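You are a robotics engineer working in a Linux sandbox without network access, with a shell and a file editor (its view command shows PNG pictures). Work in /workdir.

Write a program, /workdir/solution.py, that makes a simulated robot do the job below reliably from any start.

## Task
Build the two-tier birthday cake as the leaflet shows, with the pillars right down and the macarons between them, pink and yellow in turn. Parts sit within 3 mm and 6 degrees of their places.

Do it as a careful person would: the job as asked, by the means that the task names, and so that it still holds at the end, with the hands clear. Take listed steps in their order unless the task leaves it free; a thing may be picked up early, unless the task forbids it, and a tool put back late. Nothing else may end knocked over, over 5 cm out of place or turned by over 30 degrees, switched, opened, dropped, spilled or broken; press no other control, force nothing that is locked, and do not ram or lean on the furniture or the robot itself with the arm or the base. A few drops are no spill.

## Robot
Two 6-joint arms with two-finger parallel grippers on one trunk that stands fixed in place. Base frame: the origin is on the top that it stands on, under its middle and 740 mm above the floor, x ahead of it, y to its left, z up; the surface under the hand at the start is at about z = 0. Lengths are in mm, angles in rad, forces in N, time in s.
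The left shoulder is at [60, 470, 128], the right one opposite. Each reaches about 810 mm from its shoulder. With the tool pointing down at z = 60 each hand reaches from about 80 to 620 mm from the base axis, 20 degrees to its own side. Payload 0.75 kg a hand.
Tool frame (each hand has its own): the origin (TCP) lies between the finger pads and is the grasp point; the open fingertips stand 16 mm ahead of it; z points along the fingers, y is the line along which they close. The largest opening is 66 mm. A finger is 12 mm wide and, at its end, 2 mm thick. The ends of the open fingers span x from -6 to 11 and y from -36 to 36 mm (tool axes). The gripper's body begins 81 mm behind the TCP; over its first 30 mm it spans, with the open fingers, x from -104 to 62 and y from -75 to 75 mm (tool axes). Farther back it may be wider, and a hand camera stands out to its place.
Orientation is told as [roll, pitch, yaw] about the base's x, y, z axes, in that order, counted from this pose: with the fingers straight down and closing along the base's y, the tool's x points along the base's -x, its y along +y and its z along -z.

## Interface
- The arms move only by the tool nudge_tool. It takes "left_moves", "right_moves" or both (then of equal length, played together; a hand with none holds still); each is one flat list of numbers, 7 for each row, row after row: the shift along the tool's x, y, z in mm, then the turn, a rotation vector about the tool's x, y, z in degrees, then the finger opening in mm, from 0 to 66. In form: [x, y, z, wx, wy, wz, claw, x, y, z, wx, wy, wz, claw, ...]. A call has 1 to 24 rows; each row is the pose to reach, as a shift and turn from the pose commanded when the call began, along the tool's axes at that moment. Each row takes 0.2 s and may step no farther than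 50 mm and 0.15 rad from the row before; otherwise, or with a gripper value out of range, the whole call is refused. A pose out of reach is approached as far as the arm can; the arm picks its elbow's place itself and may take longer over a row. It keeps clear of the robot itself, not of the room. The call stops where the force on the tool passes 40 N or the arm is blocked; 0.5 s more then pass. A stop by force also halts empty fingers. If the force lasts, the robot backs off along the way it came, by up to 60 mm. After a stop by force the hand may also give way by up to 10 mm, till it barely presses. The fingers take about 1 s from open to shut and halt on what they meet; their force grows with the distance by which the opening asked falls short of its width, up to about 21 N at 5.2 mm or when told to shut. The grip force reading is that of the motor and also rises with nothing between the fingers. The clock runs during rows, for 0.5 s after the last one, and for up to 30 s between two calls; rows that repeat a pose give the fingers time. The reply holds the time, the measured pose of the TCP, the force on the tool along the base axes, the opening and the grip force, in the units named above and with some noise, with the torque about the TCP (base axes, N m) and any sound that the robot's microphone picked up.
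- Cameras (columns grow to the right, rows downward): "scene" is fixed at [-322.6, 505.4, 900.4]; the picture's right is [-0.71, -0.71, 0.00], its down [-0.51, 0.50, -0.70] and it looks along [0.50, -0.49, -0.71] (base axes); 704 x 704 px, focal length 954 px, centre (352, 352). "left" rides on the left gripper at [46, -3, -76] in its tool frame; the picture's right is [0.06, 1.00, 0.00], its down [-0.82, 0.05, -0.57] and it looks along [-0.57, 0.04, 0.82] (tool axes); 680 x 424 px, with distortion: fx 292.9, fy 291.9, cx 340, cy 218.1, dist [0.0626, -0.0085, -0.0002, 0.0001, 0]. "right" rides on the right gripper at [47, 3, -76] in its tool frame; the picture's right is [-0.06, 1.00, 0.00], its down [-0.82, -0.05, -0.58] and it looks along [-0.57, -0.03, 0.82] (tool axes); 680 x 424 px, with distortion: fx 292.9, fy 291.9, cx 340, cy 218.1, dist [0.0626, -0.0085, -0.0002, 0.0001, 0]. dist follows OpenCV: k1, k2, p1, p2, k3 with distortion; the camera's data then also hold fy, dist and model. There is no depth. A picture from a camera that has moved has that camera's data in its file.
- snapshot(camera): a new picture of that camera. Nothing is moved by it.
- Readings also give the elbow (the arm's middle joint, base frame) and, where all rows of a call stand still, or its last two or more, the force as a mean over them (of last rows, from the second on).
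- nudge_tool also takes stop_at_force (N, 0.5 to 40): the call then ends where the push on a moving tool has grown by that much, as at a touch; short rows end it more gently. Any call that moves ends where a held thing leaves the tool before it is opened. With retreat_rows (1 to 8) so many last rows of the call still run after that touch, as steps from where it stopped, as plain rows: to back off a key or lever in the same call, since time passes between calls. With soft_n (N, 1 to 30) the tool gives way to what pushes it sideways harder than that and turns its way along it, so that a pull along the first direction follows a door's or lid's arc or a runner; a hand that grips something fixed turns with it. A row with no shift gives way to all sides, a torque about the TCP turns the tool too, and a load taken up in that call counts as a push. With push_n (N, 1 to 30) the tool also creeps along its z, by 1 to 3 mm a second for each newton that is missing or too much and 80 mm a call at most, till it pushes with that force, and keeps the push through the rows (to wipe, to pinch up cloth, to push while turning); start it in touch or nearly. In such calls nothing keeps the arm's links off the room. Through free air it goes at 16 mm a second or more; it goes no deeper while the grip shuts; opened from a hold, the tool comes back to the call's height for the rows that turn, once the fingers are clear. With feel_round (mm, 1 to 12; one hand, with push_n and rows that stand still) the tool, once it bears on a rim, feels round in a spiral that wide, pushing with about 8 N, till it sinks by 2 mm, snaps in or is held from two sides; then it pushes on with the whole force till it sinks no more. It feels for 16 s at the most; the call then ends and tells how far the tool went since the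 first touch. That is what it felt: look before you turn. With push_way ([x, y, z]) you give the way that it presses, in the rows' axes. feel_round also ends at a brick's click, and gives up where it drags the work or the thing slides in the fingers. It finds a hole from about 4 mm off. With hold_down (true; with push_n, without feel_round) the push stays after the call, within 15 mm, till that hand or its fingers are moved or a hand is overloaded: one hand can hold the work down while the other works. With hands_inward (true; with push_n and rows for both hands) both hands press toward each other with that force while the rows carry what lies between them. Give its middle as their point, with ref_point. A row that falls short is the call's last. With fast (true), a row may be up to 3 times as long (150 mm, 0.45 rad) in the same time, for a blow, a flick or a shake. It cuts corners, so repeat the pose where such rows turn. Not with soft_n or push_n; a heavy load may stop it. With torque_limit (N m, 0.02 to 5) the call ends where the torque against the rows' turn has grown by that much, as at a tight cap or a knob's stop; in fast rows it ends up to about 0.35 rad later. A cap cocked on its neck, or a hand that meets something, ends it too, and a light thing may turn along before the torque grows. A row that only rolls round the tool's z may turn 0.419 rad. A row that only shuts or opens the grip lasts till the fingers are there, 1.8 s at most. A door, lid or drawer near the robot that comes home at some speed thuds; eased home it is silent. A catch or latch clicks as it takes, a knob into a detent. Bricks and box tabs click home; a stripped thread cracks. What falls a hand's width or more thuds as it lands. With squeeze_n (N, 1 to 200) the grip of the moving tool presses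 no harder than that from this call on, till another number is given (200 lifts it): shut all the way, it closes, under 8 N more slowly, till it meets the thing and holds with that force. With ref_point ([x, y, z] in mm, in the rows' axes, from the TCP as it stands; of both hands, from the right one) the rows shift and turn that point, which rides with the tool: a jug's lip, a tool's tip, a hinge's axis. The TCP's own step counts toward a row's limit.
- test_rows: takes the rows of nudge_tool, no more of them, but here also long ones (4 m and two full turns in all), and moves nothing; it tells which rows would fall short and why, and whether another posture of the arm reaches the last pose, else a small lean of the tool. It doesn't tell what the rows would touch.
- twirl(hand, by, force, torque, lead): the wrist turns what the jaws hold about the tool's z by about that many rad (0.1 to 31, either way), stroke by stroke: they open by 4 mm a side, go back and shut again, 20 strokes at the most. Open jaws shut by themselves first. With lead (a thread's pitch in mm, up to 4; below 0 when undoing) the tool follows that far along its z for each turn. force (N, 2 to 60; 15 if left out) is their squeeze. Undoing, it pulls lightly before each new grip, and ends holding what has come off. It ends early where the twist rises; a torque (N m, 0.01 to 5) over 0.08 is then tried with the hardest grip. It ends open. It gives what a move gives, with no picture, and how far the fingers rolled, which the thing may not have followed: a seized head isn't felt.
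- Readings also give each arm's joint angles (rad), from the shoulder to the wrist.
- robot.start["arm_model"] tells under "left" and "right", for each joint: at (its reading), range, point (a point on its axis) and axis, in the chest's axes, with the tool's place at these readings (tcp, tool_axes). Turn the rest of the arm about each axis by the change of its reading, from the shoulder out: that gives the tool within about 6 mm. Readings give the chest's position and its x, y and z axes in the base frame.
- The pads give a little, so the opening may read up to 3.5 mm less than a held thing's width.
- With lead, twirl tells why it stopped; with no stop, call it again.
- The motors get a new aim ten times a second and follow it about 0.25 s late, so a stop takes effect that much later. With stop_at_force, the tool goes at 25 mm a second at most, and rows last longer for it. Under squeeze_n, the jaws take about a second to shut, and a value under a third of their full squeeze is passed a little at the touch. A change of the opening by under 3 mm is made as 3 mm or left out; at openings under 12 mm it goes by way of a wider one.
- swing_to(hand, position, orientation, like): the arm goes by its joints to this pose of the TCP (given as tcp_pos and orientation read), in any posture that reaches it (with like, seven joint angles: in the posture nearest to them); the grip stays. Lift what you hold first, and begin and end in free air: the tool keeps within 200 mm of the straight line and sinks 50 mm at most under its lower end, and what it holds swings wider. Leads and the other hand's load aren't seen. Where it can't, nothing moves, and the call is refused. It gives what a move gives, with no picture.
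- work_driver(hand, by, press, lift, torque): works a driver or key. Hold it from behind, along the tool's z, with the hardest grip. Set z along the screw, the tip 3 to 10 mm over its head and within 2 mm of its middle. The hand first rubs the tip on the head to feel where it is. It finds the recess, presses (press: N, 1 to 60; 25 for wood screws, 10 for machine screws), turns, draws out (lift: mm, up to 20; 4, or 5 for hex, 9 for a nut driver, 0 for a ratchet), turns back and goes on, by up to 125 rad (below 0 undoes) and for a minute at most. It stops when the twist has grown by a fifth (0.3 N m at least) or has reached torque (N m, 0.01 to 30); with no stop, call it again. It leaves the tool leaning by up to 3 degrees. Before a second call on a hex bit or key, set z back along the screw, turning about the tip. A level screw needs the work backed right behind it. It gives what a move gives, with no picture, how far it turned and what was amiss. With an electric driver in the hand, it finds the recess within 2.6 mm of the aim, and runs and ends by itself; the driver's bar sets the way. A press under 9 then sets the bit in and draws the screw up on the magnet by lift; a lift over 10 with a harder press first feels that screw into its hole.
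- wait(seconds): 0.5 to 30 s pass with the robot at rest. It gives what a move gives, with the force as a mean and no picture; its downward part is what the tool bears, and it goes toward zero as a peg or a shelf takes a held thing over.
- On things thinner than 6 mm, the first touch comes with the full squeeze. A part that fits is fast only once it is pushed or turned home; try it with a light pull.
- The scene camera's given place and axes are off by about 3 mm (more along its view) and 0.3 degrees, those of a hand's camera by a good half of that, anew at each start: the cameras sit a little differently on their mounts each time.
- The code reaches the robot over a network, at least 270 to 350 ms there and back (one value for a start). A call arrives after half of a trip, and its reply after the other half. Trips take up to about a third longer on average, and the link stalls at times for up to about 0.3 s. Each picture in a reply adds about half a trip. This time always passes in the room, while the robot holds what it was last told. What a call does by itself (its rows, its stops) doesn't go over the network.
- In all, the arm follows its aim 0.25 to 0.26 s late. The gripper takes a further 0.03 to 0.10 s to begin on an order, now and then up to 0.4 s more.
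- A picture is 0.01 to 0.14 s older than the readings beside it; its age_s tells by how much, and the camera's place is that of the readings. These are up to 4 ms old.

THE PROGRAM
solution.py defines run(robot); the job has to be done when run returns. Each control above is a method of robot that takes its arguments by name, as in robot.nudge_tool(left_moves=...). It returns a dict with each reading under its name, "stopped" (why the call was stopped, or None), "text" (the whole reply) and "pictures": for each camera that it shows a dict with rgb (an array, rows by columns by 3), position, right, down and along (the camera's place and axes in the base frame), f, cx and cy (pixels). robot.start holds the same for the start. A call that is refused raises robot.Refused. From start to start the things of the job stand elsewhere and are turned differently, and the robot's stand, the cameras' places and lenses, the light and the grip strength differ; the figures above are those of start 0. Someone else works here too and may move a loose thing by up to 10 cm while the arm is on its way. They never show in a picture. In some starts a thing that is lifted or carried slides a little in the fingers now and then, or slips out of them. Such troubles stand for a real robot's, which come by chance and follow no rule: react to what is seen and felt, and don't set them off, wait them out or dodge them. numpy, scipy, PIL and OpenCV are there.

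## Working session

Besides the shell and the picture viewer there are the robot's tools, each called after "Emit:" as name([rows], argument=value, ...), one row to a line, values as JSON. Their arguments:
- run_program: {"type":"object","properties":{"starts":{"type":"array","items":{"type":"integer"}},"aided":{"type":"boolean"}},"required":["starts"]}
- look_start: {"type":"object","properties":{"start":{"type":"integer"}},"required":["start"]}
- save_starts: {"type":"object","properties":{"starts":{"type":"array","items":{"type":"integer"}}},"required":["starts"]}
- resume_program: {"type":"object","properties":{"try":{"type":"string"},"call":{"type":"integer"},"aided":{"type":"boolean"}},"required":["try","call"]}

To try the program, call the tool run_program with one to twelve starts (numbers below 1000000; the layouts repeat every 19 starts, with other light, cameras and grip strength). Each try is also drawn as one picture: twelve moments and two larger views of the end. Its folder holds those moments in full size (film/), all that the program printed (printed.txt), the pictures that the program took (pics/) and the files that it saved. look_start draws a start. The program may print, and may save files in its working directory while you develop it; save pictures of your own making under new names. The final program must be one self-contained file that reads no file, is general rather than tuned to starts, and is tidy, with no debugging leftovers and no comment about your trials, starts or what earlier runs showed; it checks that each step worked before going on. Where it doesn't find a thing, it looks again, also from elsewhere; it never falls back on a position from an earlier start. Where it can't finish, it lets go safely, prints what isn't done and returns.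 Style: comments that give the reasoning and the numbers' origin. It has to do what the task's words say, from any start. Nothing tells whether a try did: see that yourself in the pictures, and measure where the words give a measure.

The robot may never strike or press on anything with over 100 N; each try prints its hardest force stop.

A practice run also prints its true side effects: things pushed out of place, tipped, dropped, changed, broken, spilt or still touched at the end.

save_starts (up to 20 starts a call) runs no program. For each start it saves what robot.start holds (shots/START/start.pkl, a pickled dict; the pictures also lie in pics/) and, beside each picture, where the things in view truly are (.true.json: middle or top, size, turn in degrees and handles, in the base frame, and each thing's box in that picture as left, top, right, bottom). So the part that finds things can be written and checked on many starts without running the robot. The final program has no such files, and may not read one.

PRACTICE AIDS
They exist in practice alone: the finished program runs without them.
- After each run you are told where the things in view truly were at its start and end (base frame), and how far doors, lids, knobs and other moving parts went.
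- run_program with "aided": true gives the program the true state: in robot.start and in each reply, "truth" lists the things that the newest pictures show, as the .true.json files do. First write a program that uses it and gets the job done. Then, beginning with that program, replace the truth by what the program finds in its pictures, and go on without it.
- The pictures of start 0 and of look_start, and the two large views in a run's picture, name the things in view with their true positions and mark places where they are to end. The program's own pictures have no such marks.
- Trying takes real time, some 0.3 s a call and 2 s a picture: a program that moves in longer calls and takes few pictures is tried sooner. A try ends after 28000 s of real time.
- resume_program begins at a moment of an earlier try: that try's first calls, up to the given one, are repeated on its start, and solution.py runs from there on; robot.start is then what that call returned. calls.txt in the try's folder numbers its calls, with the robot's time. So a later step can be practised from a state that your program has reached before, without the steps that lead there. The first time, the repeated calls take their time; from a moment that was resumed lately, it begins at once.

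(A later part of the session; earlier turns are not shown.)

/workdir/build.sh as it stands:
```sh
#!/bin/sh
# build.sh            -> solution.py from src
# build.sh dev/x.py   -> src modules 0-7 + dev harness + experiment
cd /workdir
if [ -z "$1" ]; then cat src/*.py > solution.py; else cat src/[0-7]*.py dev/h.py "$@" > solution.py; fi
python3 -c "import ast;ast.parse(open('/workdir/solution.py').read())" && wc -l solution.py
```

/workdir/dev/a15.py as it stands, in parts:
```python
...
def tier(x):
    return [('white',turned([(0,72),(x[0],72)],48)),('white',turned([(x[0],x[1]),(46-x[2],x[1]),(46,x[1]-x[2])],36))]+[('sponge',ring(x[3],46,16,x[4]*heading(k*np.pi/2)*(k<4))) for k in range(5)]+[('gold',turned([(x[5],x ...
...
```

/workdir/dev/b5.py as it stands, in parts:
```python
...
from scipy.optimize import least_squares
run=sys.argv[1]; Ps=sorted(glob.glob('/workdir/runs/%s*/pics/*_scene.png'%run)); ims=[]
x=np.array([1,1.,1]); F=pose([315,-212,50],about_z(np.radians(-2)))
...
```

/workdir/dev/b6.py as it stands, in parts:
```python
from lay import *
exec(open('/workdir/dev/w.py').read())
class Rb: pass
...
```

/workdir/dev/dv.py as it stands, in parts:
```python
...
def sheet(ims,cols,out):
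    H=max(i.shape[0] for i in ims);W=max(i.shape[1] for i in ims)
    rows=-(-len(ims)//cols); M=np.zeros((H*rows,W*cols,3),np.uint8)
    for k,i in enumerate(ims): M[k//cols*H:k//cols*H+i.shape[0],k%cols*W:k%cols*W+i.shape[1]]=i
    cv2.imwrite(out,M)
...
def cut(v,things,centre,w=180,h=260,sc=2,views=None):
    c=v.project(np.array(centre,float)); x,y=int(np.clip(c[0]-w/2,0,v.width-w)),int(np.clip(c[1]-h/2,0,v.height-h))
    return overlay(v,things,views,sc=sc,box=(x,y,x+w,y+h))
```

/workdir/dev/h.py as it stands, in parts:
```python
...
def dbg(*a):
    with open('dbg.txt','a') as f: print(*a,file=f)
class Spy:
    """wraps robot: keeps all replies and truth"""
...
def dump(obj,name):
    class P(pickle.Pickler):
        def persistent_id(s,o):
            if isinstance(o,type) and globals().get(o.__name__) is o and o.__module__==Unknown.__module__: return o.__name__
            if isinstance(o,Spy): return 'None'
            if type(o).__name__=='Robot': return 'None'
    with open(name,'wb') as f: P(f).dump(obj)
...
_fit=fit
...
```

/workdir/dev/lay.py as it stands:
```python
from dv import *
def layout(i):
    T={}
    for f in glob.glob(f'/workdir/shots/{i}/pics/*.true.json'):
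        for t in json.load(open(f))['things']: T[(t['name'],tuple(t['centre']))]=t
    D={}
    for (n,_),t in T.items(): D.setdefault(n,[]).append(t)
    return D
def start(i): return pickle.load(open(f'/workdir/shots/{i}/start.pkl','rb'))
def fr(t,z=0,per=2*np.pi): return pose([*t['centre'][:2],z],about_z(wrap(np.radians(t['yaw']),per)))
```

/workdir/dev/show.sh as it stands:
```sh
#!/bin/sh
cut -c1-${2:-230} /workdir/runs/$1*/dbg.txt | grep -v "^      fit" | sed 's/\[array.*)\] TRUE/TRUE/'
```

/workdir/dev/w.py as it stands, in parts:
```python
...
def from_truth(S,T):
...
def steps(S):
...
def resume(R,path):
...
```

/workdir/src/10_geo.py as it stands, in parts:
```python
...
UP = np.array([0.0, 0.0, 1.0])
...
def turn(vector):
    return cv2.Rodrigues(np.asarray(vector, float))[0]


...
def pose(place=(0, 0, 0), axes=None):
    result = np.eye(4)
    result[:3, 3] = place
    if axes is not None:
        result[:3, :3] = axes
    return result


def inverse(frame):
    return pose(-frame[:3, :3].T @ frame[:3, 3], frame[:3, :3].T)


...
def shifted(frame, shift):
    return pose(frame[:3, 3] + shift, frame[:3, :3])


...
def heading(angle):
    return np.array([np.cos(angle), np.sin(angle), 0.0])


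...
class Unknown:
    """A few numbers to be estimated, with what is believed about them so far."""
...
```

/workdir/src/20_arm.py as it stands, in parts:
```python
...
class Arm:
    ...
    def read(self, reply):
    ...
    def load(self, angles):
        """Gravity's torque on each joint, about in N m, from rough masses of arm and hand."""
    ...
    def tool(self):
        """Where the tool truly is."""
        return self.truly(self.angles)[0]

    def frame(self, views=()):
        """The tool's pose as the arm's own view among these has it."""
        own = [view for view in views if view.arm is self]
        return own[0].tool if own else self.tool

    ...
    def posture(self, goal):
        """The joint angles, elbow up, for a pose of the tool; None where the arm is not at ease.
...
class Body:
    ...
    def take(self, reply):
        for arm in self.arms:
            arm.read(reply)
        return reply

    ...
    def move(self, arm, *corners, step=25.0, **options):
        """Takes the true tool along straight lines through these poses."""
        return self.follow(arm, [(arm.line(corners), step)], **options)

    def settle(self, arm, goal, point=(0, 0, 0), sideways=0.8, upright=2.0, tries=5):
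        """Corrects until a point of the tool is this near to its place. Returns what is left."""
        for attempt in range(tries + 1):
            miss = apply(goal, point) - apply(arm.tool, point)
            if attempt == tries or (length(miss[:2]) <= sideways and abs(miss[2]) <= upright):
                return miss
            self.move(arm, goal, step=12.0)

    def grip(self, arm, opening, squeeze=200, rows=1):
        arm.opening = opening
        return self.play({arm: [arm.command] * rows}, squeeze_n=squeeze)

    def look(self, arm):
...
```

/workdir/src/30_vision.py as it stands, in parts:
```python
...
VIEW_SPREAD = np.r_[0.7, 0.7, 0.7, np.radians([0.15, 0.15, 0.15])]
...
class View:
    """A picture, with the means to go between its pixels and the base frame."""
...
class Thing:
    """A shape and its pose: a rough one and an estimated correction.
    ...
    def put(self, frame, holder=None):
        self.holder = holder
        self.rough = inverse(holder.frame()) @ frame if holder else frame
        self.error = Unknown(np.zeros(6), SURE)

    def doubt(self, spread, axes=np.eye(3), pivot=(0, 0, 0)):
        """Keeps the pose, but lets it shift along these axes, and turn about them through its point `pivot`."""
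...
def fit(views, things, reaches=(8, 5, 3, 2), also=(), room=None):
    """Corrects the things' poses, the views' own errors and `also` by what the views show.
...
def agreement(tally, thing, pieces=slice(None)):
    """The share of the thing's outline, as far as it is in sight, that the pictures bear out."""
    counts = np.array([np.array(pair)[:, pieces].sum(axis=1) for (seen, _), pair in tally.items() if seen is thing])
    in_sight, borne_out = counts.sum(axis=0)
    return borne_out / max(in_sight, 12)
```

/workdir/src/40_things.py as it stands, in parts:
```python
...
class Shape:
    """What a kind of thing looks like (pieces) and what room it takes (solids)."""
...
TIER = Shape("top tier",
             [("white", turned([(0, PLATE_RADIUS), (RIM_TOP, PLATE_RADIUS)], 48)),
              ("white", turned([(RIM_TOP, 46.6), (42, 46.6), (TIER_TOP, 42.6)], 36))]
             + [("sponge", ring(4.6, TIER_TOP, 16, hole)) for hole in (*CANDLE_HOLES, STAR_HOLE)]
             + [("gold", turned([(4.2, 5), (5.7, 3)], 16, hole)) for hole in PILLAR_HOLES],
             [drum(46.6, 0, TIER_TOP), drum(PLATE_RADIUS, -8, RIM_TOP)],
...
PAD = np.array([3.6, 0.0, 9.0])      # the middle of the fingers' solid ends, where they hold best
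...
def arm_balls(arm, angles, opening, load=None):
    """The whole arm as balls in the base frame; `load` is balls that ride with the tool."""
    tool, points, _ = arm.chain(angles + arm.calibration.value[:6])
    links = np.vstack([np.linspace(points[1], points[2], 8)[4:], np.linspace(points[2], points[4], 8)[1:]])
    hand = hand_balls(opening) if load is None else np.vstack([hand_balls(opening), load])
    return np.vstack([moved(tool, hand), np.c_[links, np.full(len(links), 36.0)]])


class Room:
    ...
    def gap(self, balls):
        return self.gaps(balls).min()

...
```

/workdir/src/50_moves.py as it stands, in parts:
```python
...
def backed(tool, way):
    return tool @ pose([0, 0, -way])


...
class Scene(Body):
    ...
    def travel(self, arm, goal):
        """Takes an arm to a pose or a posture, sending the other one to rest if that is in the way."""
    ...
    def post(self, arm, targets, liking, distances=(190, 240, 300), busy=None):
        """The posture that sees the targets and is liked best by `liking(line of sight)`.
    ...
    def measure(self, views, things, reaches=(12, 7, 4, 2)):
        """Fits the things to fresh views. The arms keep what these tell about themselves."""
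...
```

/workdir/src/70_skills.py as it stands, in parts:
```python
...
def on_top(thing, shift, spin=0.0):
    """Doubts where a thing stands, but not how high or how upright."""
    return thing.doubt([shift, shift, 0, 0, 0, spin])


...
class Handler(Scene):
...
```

```bash
cd /workdir; cat > dev/t1.py <<'EOF'
def side_grip(way,roll,pitch,depth,aside=0):
    h=heading(way); z=h*np.cos(pitch)-UP*np.sin(pitch); y=roll*(h*np.sin(pitch)+UP*np.cos(pitch)); ax=np.transpose([np.cross(y,z),y,z])
    return pose(-h*70.25+UP*7.75-ax@[PAD[0],0,16.6-depth],ax)
def tr(R,arm,tag):
    txt=R.last['text']; R.snapshot(camera='scene'); t=R.truth['small white cake'][0]; r=R.truth.get('steel riser ring',[{'centre':0}])[0]
    dbg(tag,'n',R.n,'t',R.t,'F',arm.force,'gap',arm.read_gap,'tool',arm.tool[:3,3],'pitch %.1f'%np.degrees(np.arcsin(-arm.tool[2,2])),t['centre'],t['size'],'tilt',t['tilt'],'yaw',t['yaw'],r['centre'],[l for l in txt.split('\n') if 'force:' in l and 'gripper' in l and arm.side in l or 'sound' in l or 'heard' in l])
EOF
cat > dev/b7.py <<'EOF'
from lay import *
exec(open('/workdir/dev/w.py').read()); exec(open('/workdir/dev/t1.py').read())
class Rb: pass
for i in range(19):
    r=Rb(); r.start=start(i); S=Handler(r); from_truth(S,layout(i)); arm=S.right
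    for things,base,seat in steps(S)[:8]:
        c=[t for t in things if t.holder is not base]
        if c: c[0].put(base.frame()@seat,base)
    room=S.room([S.tier]); out=[]
    for roll in (1,-1):
      for w in (0,90,180,270):
        for off in (0,):
            g=side_grip(np.radians(w+off),roll,np.radians(25),15); t=S.tier.frame()@g; q=arm.posture(t); q2=arm.posture(backed(t,60))
            if q is not None and q2 is not None: out.append('P r%d w%d gap %.0f q %s'%(roll,w,room.gap(arm_balls(arm,q,26)),q[[0,3,4,5]]))
            t=S.cake.frame()@pose(UP*122)@side_grip(np.radians(w+off),roll,0,15); q=arm.posture(t)
            if q is not None: out.append('S r%d w%d gap %.0f q %s'%(roll,w,room.gap(arm_balls(arm,q,26)),q[[0,3,4,5]]))
    print(i); print('  '+'\n  '.join(sorted(out)))
EOF
cd dev; python3 b7.py | head -120
```

```text
0
  P r-1 w0 gap 18 q [ 1.58 -1.11  1.32  1.08]
  P r-1 w90 gap -19 q [-0.27  1.43  1.16  1.95]
  P r1 w0 gap 18 q [ 1.59 -1.11  1.32 -2.05]
  P r1 w90 gap 18 q [-0.27  1.42  1.16 -1.18]
  S r-1 w0 gap -13 q [ 1.73 -1.46  1.68  0.79]
  S r-1 w90 gap 8 q [0.65 2.18 1.32 1.91]
  S r1 w0 gap -7 q [ 1.73 -1.46  1.68 -2.34]
  S r1 w90 gap 8 q [ 0.63  2.16  1.32 -1.22]
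1
  P r-1 w0 gap 18 q [ 1.42 -1.26  1.25  0.91]
  P r-1 w90 gap 18 q [0.13 1.67 1.03 2.07]
  P r1 w0 gap 18 q [ 1.42 -1.26  1.25 -2.21]
  P r1 w90 gap 18 q [ 0.12  1.65  1.04 -1.06]
  S r-1 w0 gap 5 q [ 1.63 -1.53  1.66  0.46]
  S r-1 w90 gap 8 q [0.85 2.36 1.12 1.97]
  S r1 w0 gap 5 q [ 1.63 -1.53  1.65 -2.65]
  S r1 w90 gap 8 q [ 0.83  2.34  1.12 -1.15]
2
  P r-1 w0 gap 18 q [ 1.12 -1.49  1.13  1.16]
  P r-1 w90 gap 18 q [-0.58  1.15  1.3   2.08]
  P r1 w0 gap -1 q [ 1.12 -1.5   1.13 -1.97]
  P r1 w90 gap 18 q [-0.58  1.15  1.3  -1.04]
  S r-1 w0 gap 8 q [ 1.67 -1.45  1.68  0.86]
  S r-1 w90 gap 8 q [0.47 2.08 1.38 1.9 ]
  S r1 w0 gap 8 q [ 1.67 -1.44  1.68 -2.27]
  S r1 w90 gap 8 q [ 0.46  2.06  1.38 -1.23]
3
  P r-1 w0 gap 18 q [ 1.56 -1.33  1.2   1.03]
  P r-1 w90 gap 18 q [0.02 1.42 1.16 2.07]
  P r1 w0 gap 18 q [ 1.56 -1.34  1.2  -2.1 ]
  P r1 w90 gap 18 q [ 0.02  1.41  1.16 -1.06]
  S r-1 w0 gap 8 q [ 1.58 -1.6   1.54  0.66]
  S r-1 w90 gap 8 q [0.66 2.09 1.23 2.09]
  S r1 w0 gap 8 q [ 1.58 -1.6   1.53 -2.46]
  S r1 w90 gap 8 q [ 0.65  2.08  1.23 -1.03]
4
  P r-1 w270 gap -23 q [ 1.09 -0.76  1.86  0.89]
  P r-1 w90 gap 18 q [-0.11  0.97  1.51  2.22]
  P r1 w270 gap 2 q [ 1.1  -0.75  1.85 -2.24]
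  P r1 w90 gap 18 q [-0.1   0.97  1.52 -0.91]
  S r-1 w0 gap 8 q [ 1.5  -1.55  1.6   0.57]
  S r-1 w90 gap 8 q [0.64 2.23 1.18 2.03]
  S r1 w0 gap 8 q [ 1.5  -1.55  1.59 -2.55]
  S r1 w90 gap 8 q [ 0.63  2.21  1.18 -1.09]
5
  P r-1 w0 gap 18 q [ 1.72 -1.2   1.26  1.1 ]
  P r-1 w90 gap -6 q [-0.14  1.32  1.2   1.98]
  P r1 w0 gap 14 q [ 1.72 -1.2   1.26 -2.03]
  P r1 w90 gap 18 q [-0.14  1.32  1.2  -1.14]
  S r-1 w0 gap -40 q [ 1.79 -1.44  1.75  0.62]
  S r-1 w90 gap 8 q [0.92 2.45 1.23 1.84]
  S r1 w0 gap -45 q [ 1.79 -1.44  1.75 -2.5 ]
  S r1 w90 gap 8 q [ 0.9   2.42  1.23 -1.28]Traceback (most recent call last):
  File "/workdir/dev/b7.py", line 6, in <module>
    for things,base,seat in steps(S)[:8]:
                            ~~~~~^^^
  File "<string>", line 20, in steps
AttributeError: 'Handler' object has no attribute 'star'
```

```bash
cd /workdir; cat > dev/e10.py <<'EOF'
def run(robot):
    R=Spy(robot); R.n=251; S=resume(R,'/workdir/runs/012_start3/st08.pkl'); arm=S.right; thing=S.tier
    try:
        G=lambda p,d=15: side_grip(np.pi/2,1,np.radians(p),d)
        S.travel(S.left,S.post(S.left,thing.place+UP*50,lambda s:0,(300,350)))
        arm.opening=28; S.travel(arm,backed(thing.frame()@G(25),70))
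        for w in (70,30):
            S.move(arm,backed(thing.frame()@G(25),w)); S.measure([S.look(arm),S.look(S.left)],[on_top(thing,3,.03)]); dbg(thing.place)
        F=thing.frame()
        for w in (10,0): S.move(arm,backed(F@G(25),w),step=4)
        S.settle(arm,F@G(25),PAD,1,1,3)
        S.look(arm); S.look(S.left); tr(R,arm,'at')
        S.grip(arm,0,5); tr(R,arm,'shut'); S.look(arm)
        for up,p in ((5,21),(10,15),(16,9),(22,6),(30,3),(45,0)):
            S.move(arm,shifted(F@G(p),UP*up),step=6); tr(R,arm,'up%d'%up); S.look(arm)
        for k in range(2): S.take(R.wait(seconds=4)); tr(R,arm,'  wait')
        S.look(arm); S.look(S.left)
        dump(S,'held.pkl')
    except Exception: dbg(traceback.format_exc()[-900:])
EOF
./build.sh dev/w.py dev/t1.py dev/e10.py
```

```text
1612 solution.py
```

Emit:
resume_program(try="012_start3", call=251, aided=true)

```text
start 3: the program ran to its end; ended at 447 s after 41 calls; force stops 0; side effects: tc upper is still touched; picture: runs/019_start3/film.png
truly, at the start (base frame, mm): large blue cake middle [328.0, 19.0, 35.0], turned -87.0 degrees; white cake pillar middle [191.0, 356.0, 59.0], turned -99.0 degrees; white cake pillar middle [184.0, 312.0, 59.0], turned -99.0 degrees; white cake pillar middle [176.0, 267.0, 59.0], turned -99.0 degrees; white cake pillar middle [169.0, 223.0, 59.0], turned -99.0 degrees; pink macaron middle [94.0, -97.0, 11.0], turned -152.0 degrees; yellow macaron middle [136.0, -255.0, 11.0], turned -123.0 degrees; pink macaron middle [268.0, -364.0, 11.0], turned -86.0 degrees; yellow macaron middle [210.0, -200.0, 11.0], turned -115.0 degrees; small white cake middle [315.0, -212.0, 69.0], turned -92.0 degrees; red candle middle [290.0, 344.0, 45.0],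 turned -90.0 degrees; red candle middle [291.0, 304.0, 45.0], turned -90.0 degrees; red candle middle [291.0, 224.0, 45.0], turned -90.0 degrees; red candle middle [291.0, 184.0, 45.0], turned -90.0 degrees; gold star topper middle [433.0, 282.0, 6.0], turned -87.0 degrees; steel riser ring middle [315.0, -212.0, 25.0], turned -92.0 degrees
truly, at the end (base frame, mm): large blue cake middle [328.0, 19.0, 35.0], turned -87.0 degrees; white cake pillar middle [369.0, -19.0, 67.0], turned -88.0 degrees; white cake pillar middle [290.0, -22.0, 67.0], turned -102.0 degrees; white cake pillar middle [286.0, 57.0, 67.0], turned -28.0 degrees; pink macaron middle [324.0, 90.0, 81.0], turned -144.0 degrees; pink macaron middle [334.0, -52.0, 81.0], turned -117.0 degrees; yellow macaron middle [258.0, 15.0, 81.0], turned -12.0 degrees; small white cake middle [315.0, -217.0, 114.0], turned -93.0 degrees; red candle middle [291.0, 224.0, 45.0], turned -90.0 degrees; red candle middle [291.0, 184.0, 45.0], turned -90.0 degrees; gold star topper middle [433.0, 282.0, 6.0], turned -87.0 degrees; steel riser ring middle [316.0, -214.0, 25.0], turned -92.0 degrees; cake leaflet middle [594.0, -55.0, 133.0], turned -89.0 degrees; candle block middle [291.0, 264.0, 13.0], turned -90.0 degrees; pillar block middle [179.0, 289.0, 18.0], turned -100.0 degrees; lid middle [640.0, -550.0, 93.0], turned -102.0 degrees
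```

```bash
cd /workdir; dev/show.sh 019 260; ls runs/019_start3/pics | grep png | tr '\n' ' '; cat dev/mont.py
```

```text
[ 318.01 -210.91   50.  ]
[ 317.95 -211.31   50.  ]
at n 265 t 412.1 F [-1.  -1.   0.3] gap 27.8 tool [ 320.54 -282.7    58.88] pitch 25.0 [315.0, -212.0, 69.0] [144.0, 144.0, 54.0] tilt 0 yaw -92.0 [315.0, -212.0, 25.0] []
shut n 267 t 416.3 F [-0.8  0.   2. ] gap 11.0 tool [ 322.04 -281.99   58.39] pitch 25.0 [316.0, -213.0, 71.0] [144.0, 144.0, 54.0] tilt 2 yaw -92.0 [315.0, -212.0, 25.0] ['right_gripper_force: 3.3']
up5 n 270 t 419.5 F [ 0.7  0.1 -0.1] gap 10.8 tool [ 318.24 -283.02   62.89] pitch 21.4 [315.0, -214.0, 72.0] [144.0, 144.0, 54.0] tilt 1 yaw -94.0 [315.0, -212.0, 25.0] ['right_gripper_force: 3.3']
up10 n 273 t 422.9 F [-1.4  0.4  0.3] gap 10.5 tool [ 319.59 -283.34   66.55] pitch 15.1 [316.0, -216.0, 72.0] [144.0, 144.0, 54.0] tilt 4 yaw -94.0 [315.0, -213.0, 25.0] ['right_gripper_force: 2.9']
up16 n 276 t 426.3 F [-1.7  0.6 -0.7] gap 10.5 tool [ 320.62 -283.22   73.89] pitch 9.3 [316.0, -216.0, 75.0] [144.0, 144.0, 54.0] tilt 8 yaw -93.0 [316.0, -214.0, 25.0] ['right_gripper_force: 7.1']
up22 n 279 t 429.1 F [ 1.   0.8 -2. ] gap 10.5 tool [ 318.94 -283.51   77.75] pitch 6.3 [315.0, -217.0, 81.0] [144.0, 144.0, 54.0] tilt 6 yaw -93.0 [316.0, -214.0, 25.0] ['right_gripper_force: 7.7']
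up30 n 282 t 431.9 F [-0.2 -0.1 -2.7] gap 10.5 tool [ 320.56 -283.69   86.77] pitch 3.4 [316.0, -217.0, 94.0] [144.0, 144.0, 54.0] tilt 3 yaw -93.0 [316.0, -214.0, 25.0] ['right_gripper_force: 7.3']
up45 n 285 t 434.8 F [ 1.7  0.6 -3.5] gap 10.5 tool [ 319.87 -283.37  102.52] pitch 0.1 [316.0, -217.0, 114.0] [144.0, 144.0, 54.0] tilt 1 yaw -93.0 [316.0, -214.0, 25.0] ['right_gripper_force: 7.4']
  wait n 288 t 440.6 F [ 1.6 -0.1 -4.9] gap 10.5 tool [ 319.36 -283.27  103.02] pitch 0.0 [315.0, -217.0, 114.0] [144.0, 144.0, 54.0] tilt 1 yaw -93.0 [316.0, -214.0, 25.0] ['right_gripper_force: 7.7']
  wait n 290 t 445.8 F [ 0.4 -0.5 -4.5] gap 10.5 tool [ 318.96 -283.06  103.42] pitch 0.0 [315.0, -217.0, 114.0] [144.0, 144.0, 54.0] tilt 1 yaw -93.0 [316.0, -214.0, 25.0] ['right_gripper_force: 7.4']
295_left.png 300_right.png 301_left.png 303_right.png 304_left.png 307_right.png 308_left.png 309_scene.png 311_scene.png 312_right.png 314_scene.png 315_right.png 317_scene.png 318_right.png 320_scene.png 321_right.png 323_scene.png 324_right.png 326_scene.png 327_right.png 329_scene.png 330_right.png 332_scene.png 334_scene.png 335_right.png 336_left.png import sys,cv2,numpy as np
# usage: mont.py out cols scale files...
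out,cols,sc=sys.argv[1],int(sys.argv[2]),float(sys.argv[3])
ims=[]
for f in sys.argv[4:]:
    im=cv2.imread(f); im=cv2.resize(im,None,fx=sc,fy=sc,interpolation=cv2.INTER_AREA if sc<1 else cv2.INTER_CUBIC)
    cv2.putText(im,f.split('/')[-1][:-4],(3,14),0,0.45,(0,255,0),1); ims.append(im)
H=max(i.shape[0] for i in ims);W=max(i.shape[1] for i in ims)
rows=-(-len(ims)//cols); M=np.zeros((H*rows,W*cols,3),np.uint8)
for k,i in enumerate(ims): M[k//cols*H:k//cols*H+i.shape[0],k%cols*W:k%cols*W+i.shape[1]]=i
cv2.imwrite(out,M)
```

View /workdir/runs/019_start3/film.png

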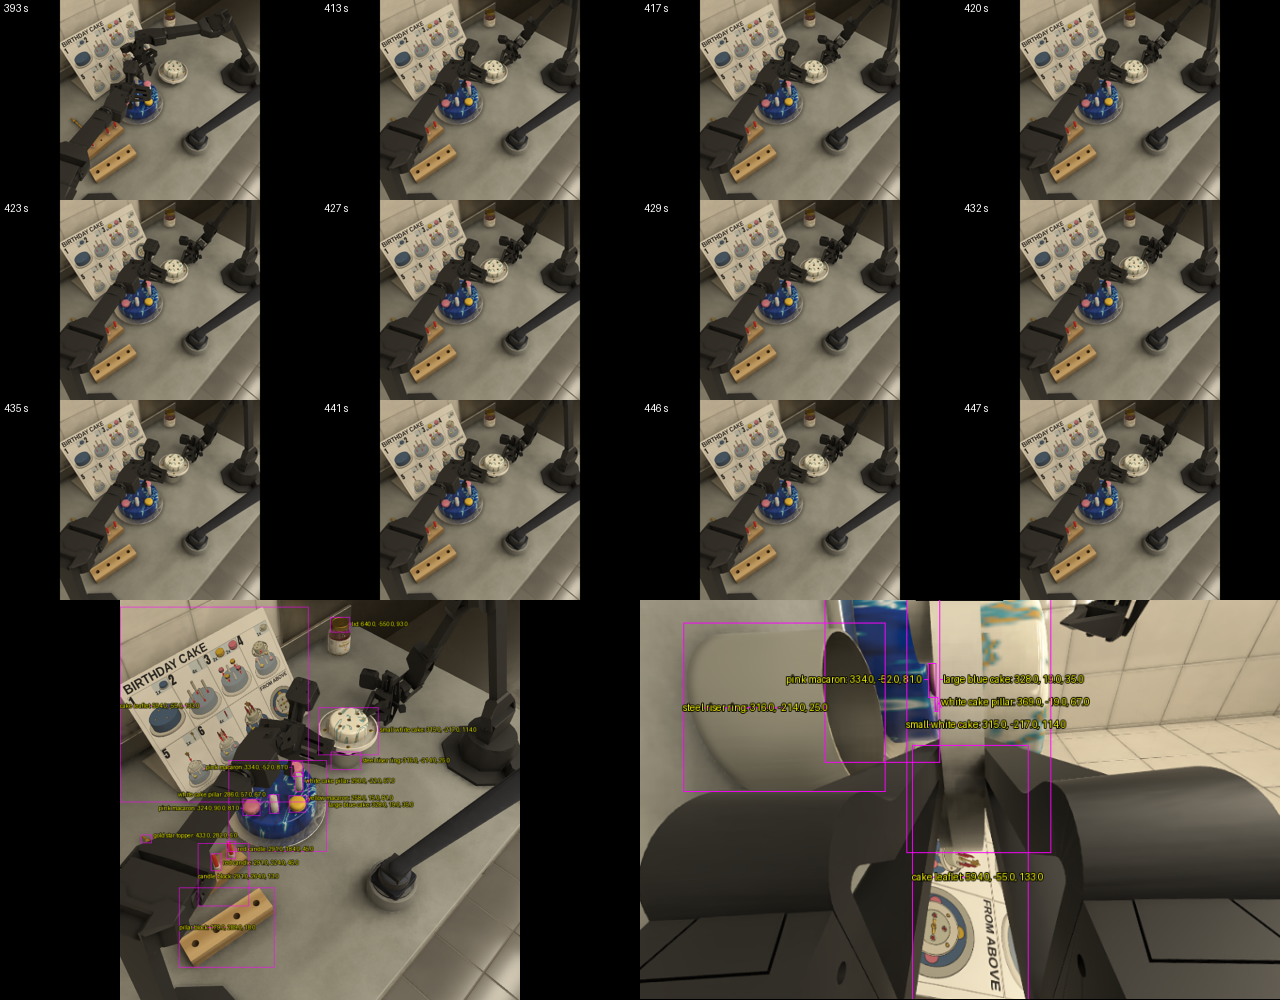

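```bash
cd /workdir; P=runs/019_start3/pics; python3 dev/mont.py v/a.jpg 2 1.1 $P/303_right.png $P/307_right.png $P/312_right.png $P/321_right.png $P/335_right.png $P/336_left.png
```

```text
(no output)
```

View /workdir/v/a.jpg

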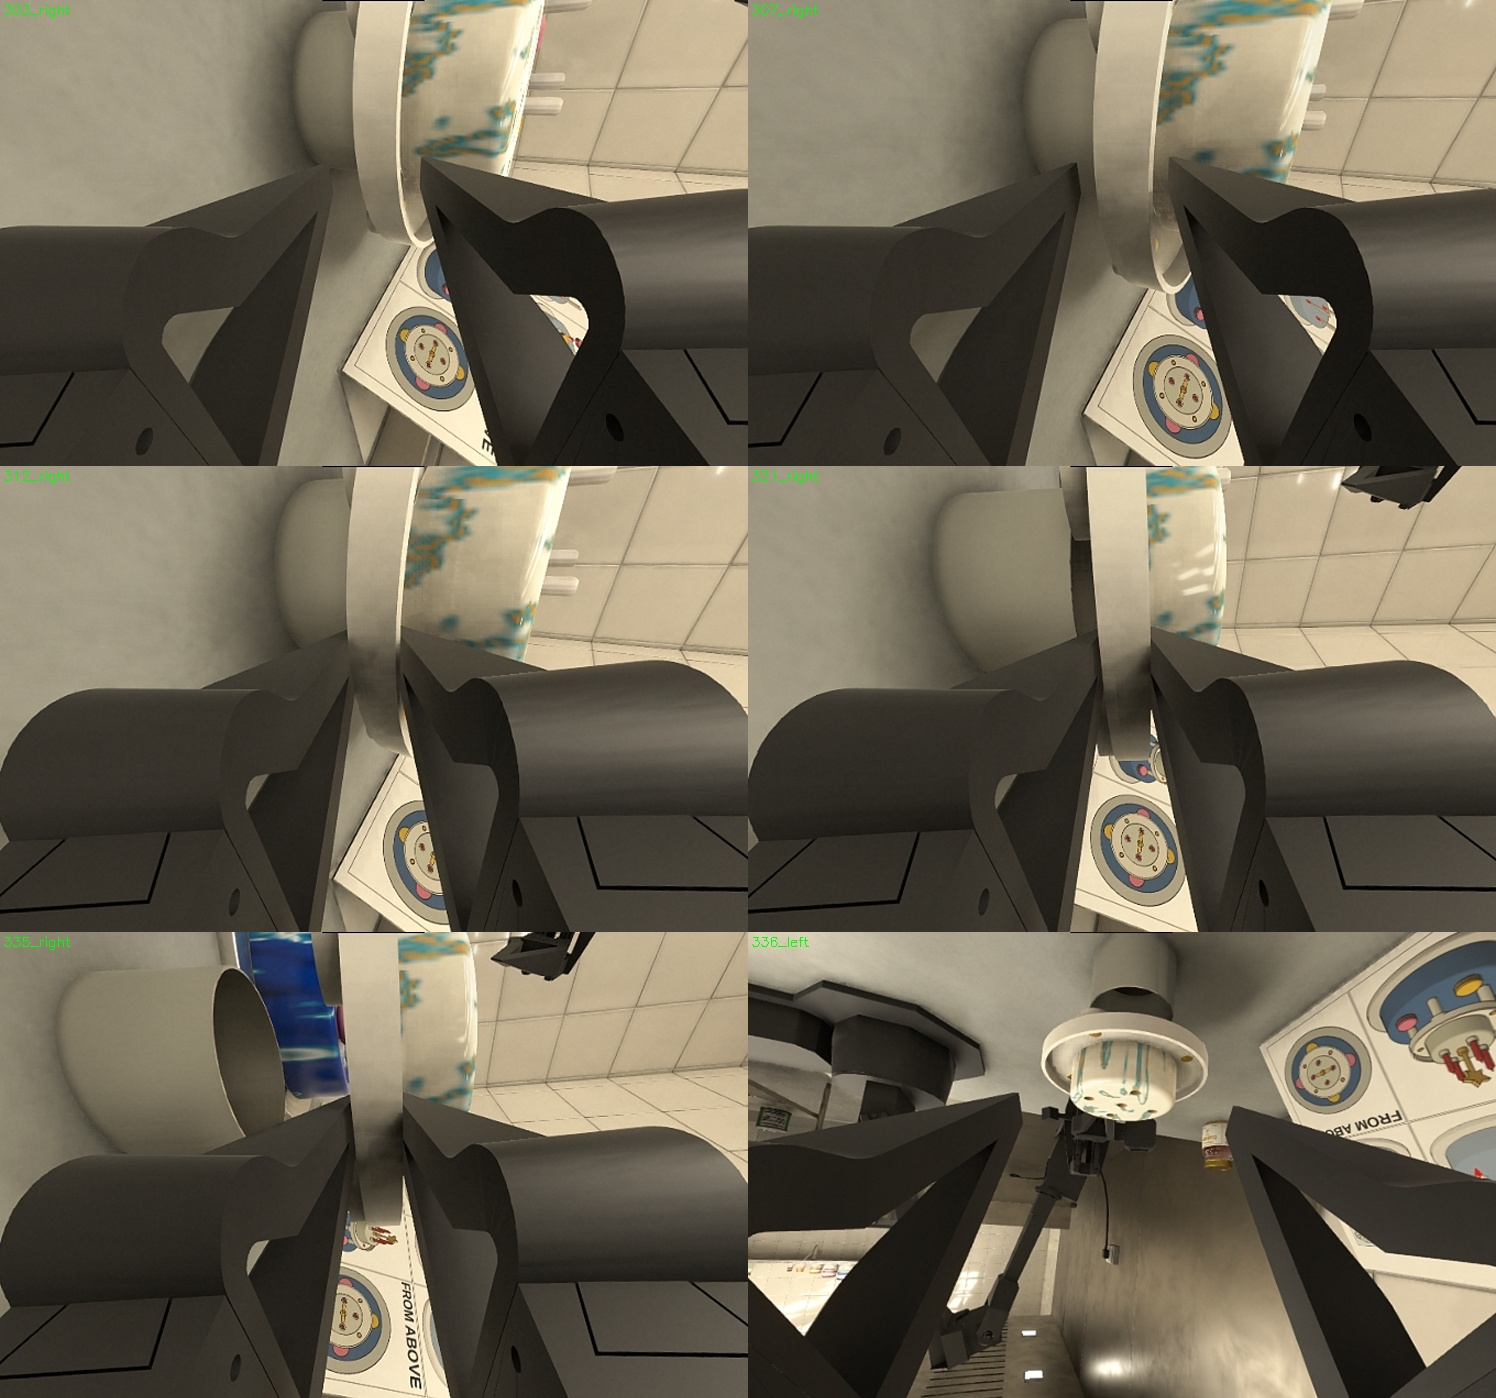

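```bash
cd /workdir; cat dev/b5.py | head -30; cat runs/019_start3/pics/336_left.json; cat > dev/b8.py <<'EOF'
from lay import *
exec(open('/workdir/dev/w.py').read())
def pic(run,name):
    d=glob.glob('/workdir/runs/%s*'%run)[0]; p=json.load(open(f'{d}/pics/{name}.json')); p['rgb']=cv2.imread(f'{d}/pics/{name}.png')[...,::-1]; return p
S=resume(None,'/workdir/runs/019_start3/held.pkl'); ims=[]
for name,z,y in (('304_left',50,-211),('336_left',95,-216)):
    for sc in (0.85,0.9,0.95,1.0,1.05):
        v=View(pic('019',name),S.left.gain,S.left)
        sh=Shape('t',[(k,c*[1,1,sc]) for k,c in TIER.pieces],[])
        t=Thing(sh,pose([318,y,z],S.tier.frame()[:3,:3])).doubt([3,3,3,.03,.03,.03])
        ta=fit([v],[t],(8,4,2)); print(name,sc,agreement(ta,t),t.place)
        if sc in(0.9,1): ims.append(cut(v,[t],t.place+UP*20,200,160,3))
sheet(ims,2,'/workdir/v/a.jpg')
EOF
cd dev; python3 b8.py
```

```text
from dv import *
import json
def pic(p):
    d=json.load(open(p[:-4]+'.json')); d['rgb']=cv2.imread(p)[...,::-1].copy(); return d
from scipy.optimize import least_squares
run=sys.argv[1]; Ps=sorted(glob.glob('/workdir/runs/%s*/pics/*_scene.png'%run)); ims=[]
x=np.array([1,1.,1]); F=pose([315,-212,50],about_z(np.radians(-2)))
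for p in Ps[-int(sys.argv[2]):]:
    v=View(pic(p),128/np.array([125,118,100.])); t=Thing(TIER,F)
    def make(x): t.pieces=[(k,c*x) for k,c in TIER.pieces]
    t.sp=np.array([5,5,3,.02,.02,.05]); t.doubt(t.sp); make(x); fit([v],[t],(10,6,4)); t.doubt(t.sp)
    x=measure2([([v],[t])],make,x,np.array([.05,.05,.05]),iters=5,reach=3,vs=.01); F=t.frame()
    print(p[-13:],np.round(x,3),F[:3,3],np.degrees(F[:2,2])); ims.append(cut(v,[t],F[:3,3],170,170,sc=2.5))
sheet(ims[-8:],4,'/workdir/v/a.png')
{"position": [240.5, 42.5, 235.8], "right": [0.9553, 0.2928, -0.0411], "down": [0.0855, -0.1407, 0.9863], "along": [0.2831, -0.9458, -0.1594], "f": 292.9, "cx": 340.0, "cy": 218.1, "fy": 291.9, "dist": [0.0626, -0.0085, -0.0002, 0.0001, 0], "model": "radial", "age_s": 0.047}304_left 0.85 0.46616541353383456 [ 317.73 -210.36   52.1 ]
304_left 0.9 0.5485074626865671 [ 317.49 -210.12   53.5 ]
304_left 0.95 0.8052434456928839 [ 317.22 -209.02   52.95]
304_left 1.0 0.850187265917603 [ 317.96 -211.11   50.06]
304_left 1.05 0.8120300751879699 [ 318.64 -213.5    46.71]
336_left 0.85 0.7558139534883721 [ 317.85 -217.04   94.5 ]
336_left 0.9 0.6640625 [ 318.53 -219.39   91.66]
336_left 0.95 0.5077519379844961 [ 318.84 -219.61   90.24]
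336_left 1.0 0.38846153846153847 [ 318.08 -217.44   91.9 ]
336_left 1.05 0.44061302681992337 [ 317.73 -217.05   93.53]
```

```bash
cd /workdir; cat > dev/b8.py <<'EOF'
from lay import *
exec(open('/workdir/dev/w.py').read())
def pic(run,name):
    d=glob.glob('/workdir/runs/%s*'%run)[0]; p=json.load(open(f'{d}/pics/{name}.json')); p['rgb']=cv2.imread(f'{d}/pics/{name}.png')[...,::-1]; return p
S=resume(None,'/workdir/runs/019_start3/held.pkl'); ims=[]
for name,z,y in (('304_left',50,-211),('336_left',95,-216)):
    for sc in (0.76,0.79,0.82,0.85,0.88,1.0):
        v=View(pic('019',name),S.left.gain,S.left)
        sh=Shape('t',[(k,c*[1,1,sc]) for k,c in TIER.pieces],[])
        t=Thing(sh,pose([318,y,z],S.tier.frame()[:3,:3])).doubt([3,3,3,.03,.03,.03])
        ta=fit([v],[t],(8,4,2)); print(name,sc,agreement(ta,t),t.place)
        if sc in(0.82,1): ims.append(cut(v,[t],t.place+UP*20,200,160,3))
sheet(ims,2,'/workdir/v/a.jpg')
EOF
cd dev; python3 b8.py
```

```text
304_left 0.76 0.4490566037735849 [ 317.87 -210.77   50.74]
304_left 0.79 0.4641509433962264 [ 317.79 -210.5    51.18]
304_left 0.82 0.48120300751879697 [ 317.65 -210.58   51.  ]
304_left 0.85 0.46616541353383456 [ 317.73 -210.36   52.1 ]
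304_left 0.88 0.48314606741573035 [ 317.75 -210.42   53.07]
304_left 1.0 0.850187265917603 [ 317.96 -211.11   50.06]
336_left 0.76 0.6615384615384615 [ 316.8  -214.21   98.68]
336_left 0.79 0.7713178294573644 [ 316.9  -214.35   97.73]
336_left 0.82 0.7751937984496124 [ 317.27 -215.69   96.19]
336_left 0.85 0.7558139534883721 [ 317.85 -217.04   94.5 ]
336_left 0.88 0.7003891050583657 [ 318.31 -218.5    92.69]
336_left 1.0 0.38846153846153847 [ 318.08 -217.44   91.9 ]
```

View /workdir/v/a.jpg

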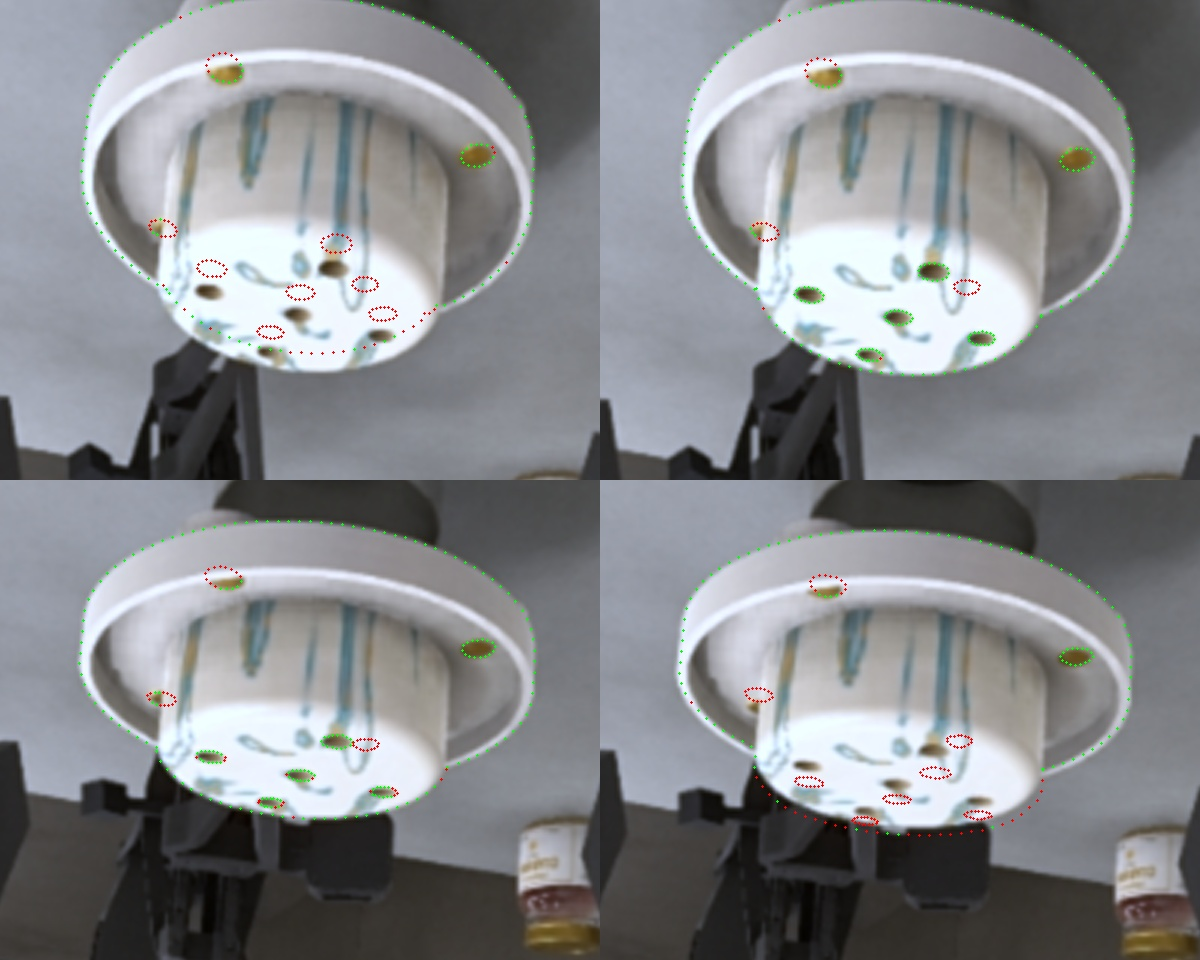

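```bash
cd /workdir; cat >> dev/t1.py <<'EOF'
def zscale(S,F,views):
    out=[]
    for sc in np.arange(0.74,1.03,0.02):
        sh=Shape('t',[(k,(c-UP*7.75)*[1,1,sc]+UP*7.75) for k,c in TIER.pieces],[])
        t=Thing(sh,F).doubt([3,3,2,.03,.03,.03])
        for v in views: v.error=Unknown(v.arm.bias,VIEW_SPREAD)
        out.append((round(agreement(_fit(views,[t],(8,4,2)),t),2),round(sc,2),t.frame()))
    out.sort(key=lambda o:-o[0]); return [o[:2] for o in out[:3]],out[0][2]
EOF
cat > dev/e10.py <<'EOF'
def run(robot):
    R=Spy(robot); R.n=251; S=resume(R,'/workdir/runs/012_start3/st08.pkl'); arm=S.right; thing=S.tier
    try:
        G=lambda p,d=15: side_grip(np.pi/2,1,np.radians(p),d)
        S.travel(S.left,S.post(S.left,thing.place+UP*50,lambda s:-3*abs(s[2]+.4),(200,250)))
        arm.opening=28; S.travel(arm,backed(thing.frame()@G(25),70))
        def zs(tag,F):
            tr(R,arm,tag); r,F=zscale(S,F,[S.look(S.left)]); dbg('      ->',r,F[:3,3],np.degrees(F[:2,2])); return F
        def tilted(F,up): 
            a=np.arcsin(min(up,16)/109); P=pose([0,39,0]); return shifted(F@P@pose(axes=turn([-a,0,0]))@inverse(P),UP*max(up-16,0))
        for d,sq in ((21,3),(21,5)):
            for w in (70,30):
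                S.move(arm,backed(thing.frame()@G(25),w)); S.measure([S.look(arm),S.look(S.left)],[on_top(thing,3,.03)]); dbg(thing.place)
            F=thing.frame()
            for w in (10,0): S.move(arm,backed(F@G(25),w),step=4)
            S.settle(arm,F@G(25),PAD,1,1,3)
            zs('at',F)
            # lift the near edge on the open lower finger, then slide in
            S.grip(arm,20,sq)
            for up,p,dd in ((8,20,16),(14,14,18),(16,10,d)):
                S.move(arm,shifted(F@G(p,dd),UP*up),step=5); zs('open up%d'%up,tilted(F,up-2)); S.look(arm)
            S.grip(arm,0,sq); zs('shut',tilted(F,16)); S.look(arm)
            for up,p in ((22,6),(35,0)):
                S.move(arm,shifted(F@G(p,d),UP*up),step=6); H=zs('up%d'%up,shifted(F,UP*(up-5))); S.look(arm)
            for k in range(2): S.take(R.wait(seconds=15)); zs('  wait',H)
            for up,p in ((22,6),(16,9),(10,15),(2,25)):
                S.move(arm,shifted(F@G(p,d),UP*up),step=6)
            zs('down',F); S.grip(arm,28); zs('open',F); S.move(arm,backed(arm.tool,70),step=8); S.take(R.wait(seconds=5)); zs('off',F)
    except Exception: dbg(traceback.format_exc()[-900:])
EOF
./build.sh dev/w.py dev/t1.py dev/e10.py
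```

```text
1630 solution.py
```

Emit:
resume_program(try="012_start3", call=251, aided=true)

```text
start 3: the program ran to its end; ended at 595 s after 113 calls; force stops 0; side effects: none; picture: runs/020_start3/film.png
truly, at the start (base frame, mm): large blue cake middle [328.0, 19.0, 35.0], turned -87.0 degrees; white cake pillar middle [191.0, 356.0, 59.0], turned -99.0 degrees; white cake pillar middle [184.0, 312.0, 59.0], turned -99.0 degrees; white cake pillar middle [176.0, 267.0, 59.0], turned -99.0 degrees; white cake pillar middle [169.0, 223.0, 59.0], turned -99.0 degrees; pink macaron middle [94.0, -97.0, 11.0], turned -152.0 degrees; yellow macaron middle [136.0, -255.0, 11.0], turned -123.0 degrees; pink macaron middle [268.0, -364.0, 11.0], turned -86.0 degrees; yellow macaron middle [210.0, -200.0, 11.0], turned -115.0 degrees; small white cake middle [315.0, -212.0, 69.0], turned -92.0 degrees; red candle middle [290.0, 344.0, 45.0], turned -90.0 degrees; red candle middle [291.0, 304.0, 45.0], turned -90.0 degrees; red candle middle [291.0, 224.0, 45.0], turned -90.0 degrees; red candle middle [291.0, 184.0, 45.0], turned -90.0 degrees; gold star topper middle [433.0, 282.0, 6.0], turned -87.0 degrees; steel riser ring middle [315.0, -212.0, 25.0], turned -92.0 degrees
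truly, at the end (base frame, mm): large blue cake middle [328.0, 19.0, 35.0], turned -87.0 degrees; white cake pillar middle [369.0, -19.0, 67.0], turned -88.0 degrees; white cake pillar middle [290.0, -22.0, 67.0], turned -102.0 degrees; white cake pillar middle [365.0, 61.0, 67.0], turned -42.0 degrees; white cake pillar middle [286.0, 57.0, 67.0], turned -28.0 degrees; pink macaron middle [324.0, 90.0, 81.0], turned -144.0 degrees; yellow macaron middle [398.0, 24.0, 81.0], turned 4.0 degrees; pink macaron middle [334.0, -52.0, 81.0], turned -117.0 degrees; yellow macaron middle [258.0, 15.0, 81.0], turned -12.0 degrees; small white cake middle [316.0, -212.0, 69.0], turned -88.0 degrees; red candle middle [290.0, 344.0, 45.0], turned -90.0 degrees; gold star topper middle [433.0, 282.0, 6.0], turned -87.0 degrees; steel riser ring middle [316.0, -213.0, 25.0], turned -90.0 degrees; cake leaflet middle [594.0, -55.0, 133.0], turned -89.0 degrees; lid middle [640.0, -550.0, 93.0], turned -102.0 degrees; honey jar middle [640.0, -550.0, 48.0], turned -102.0 degrees
```

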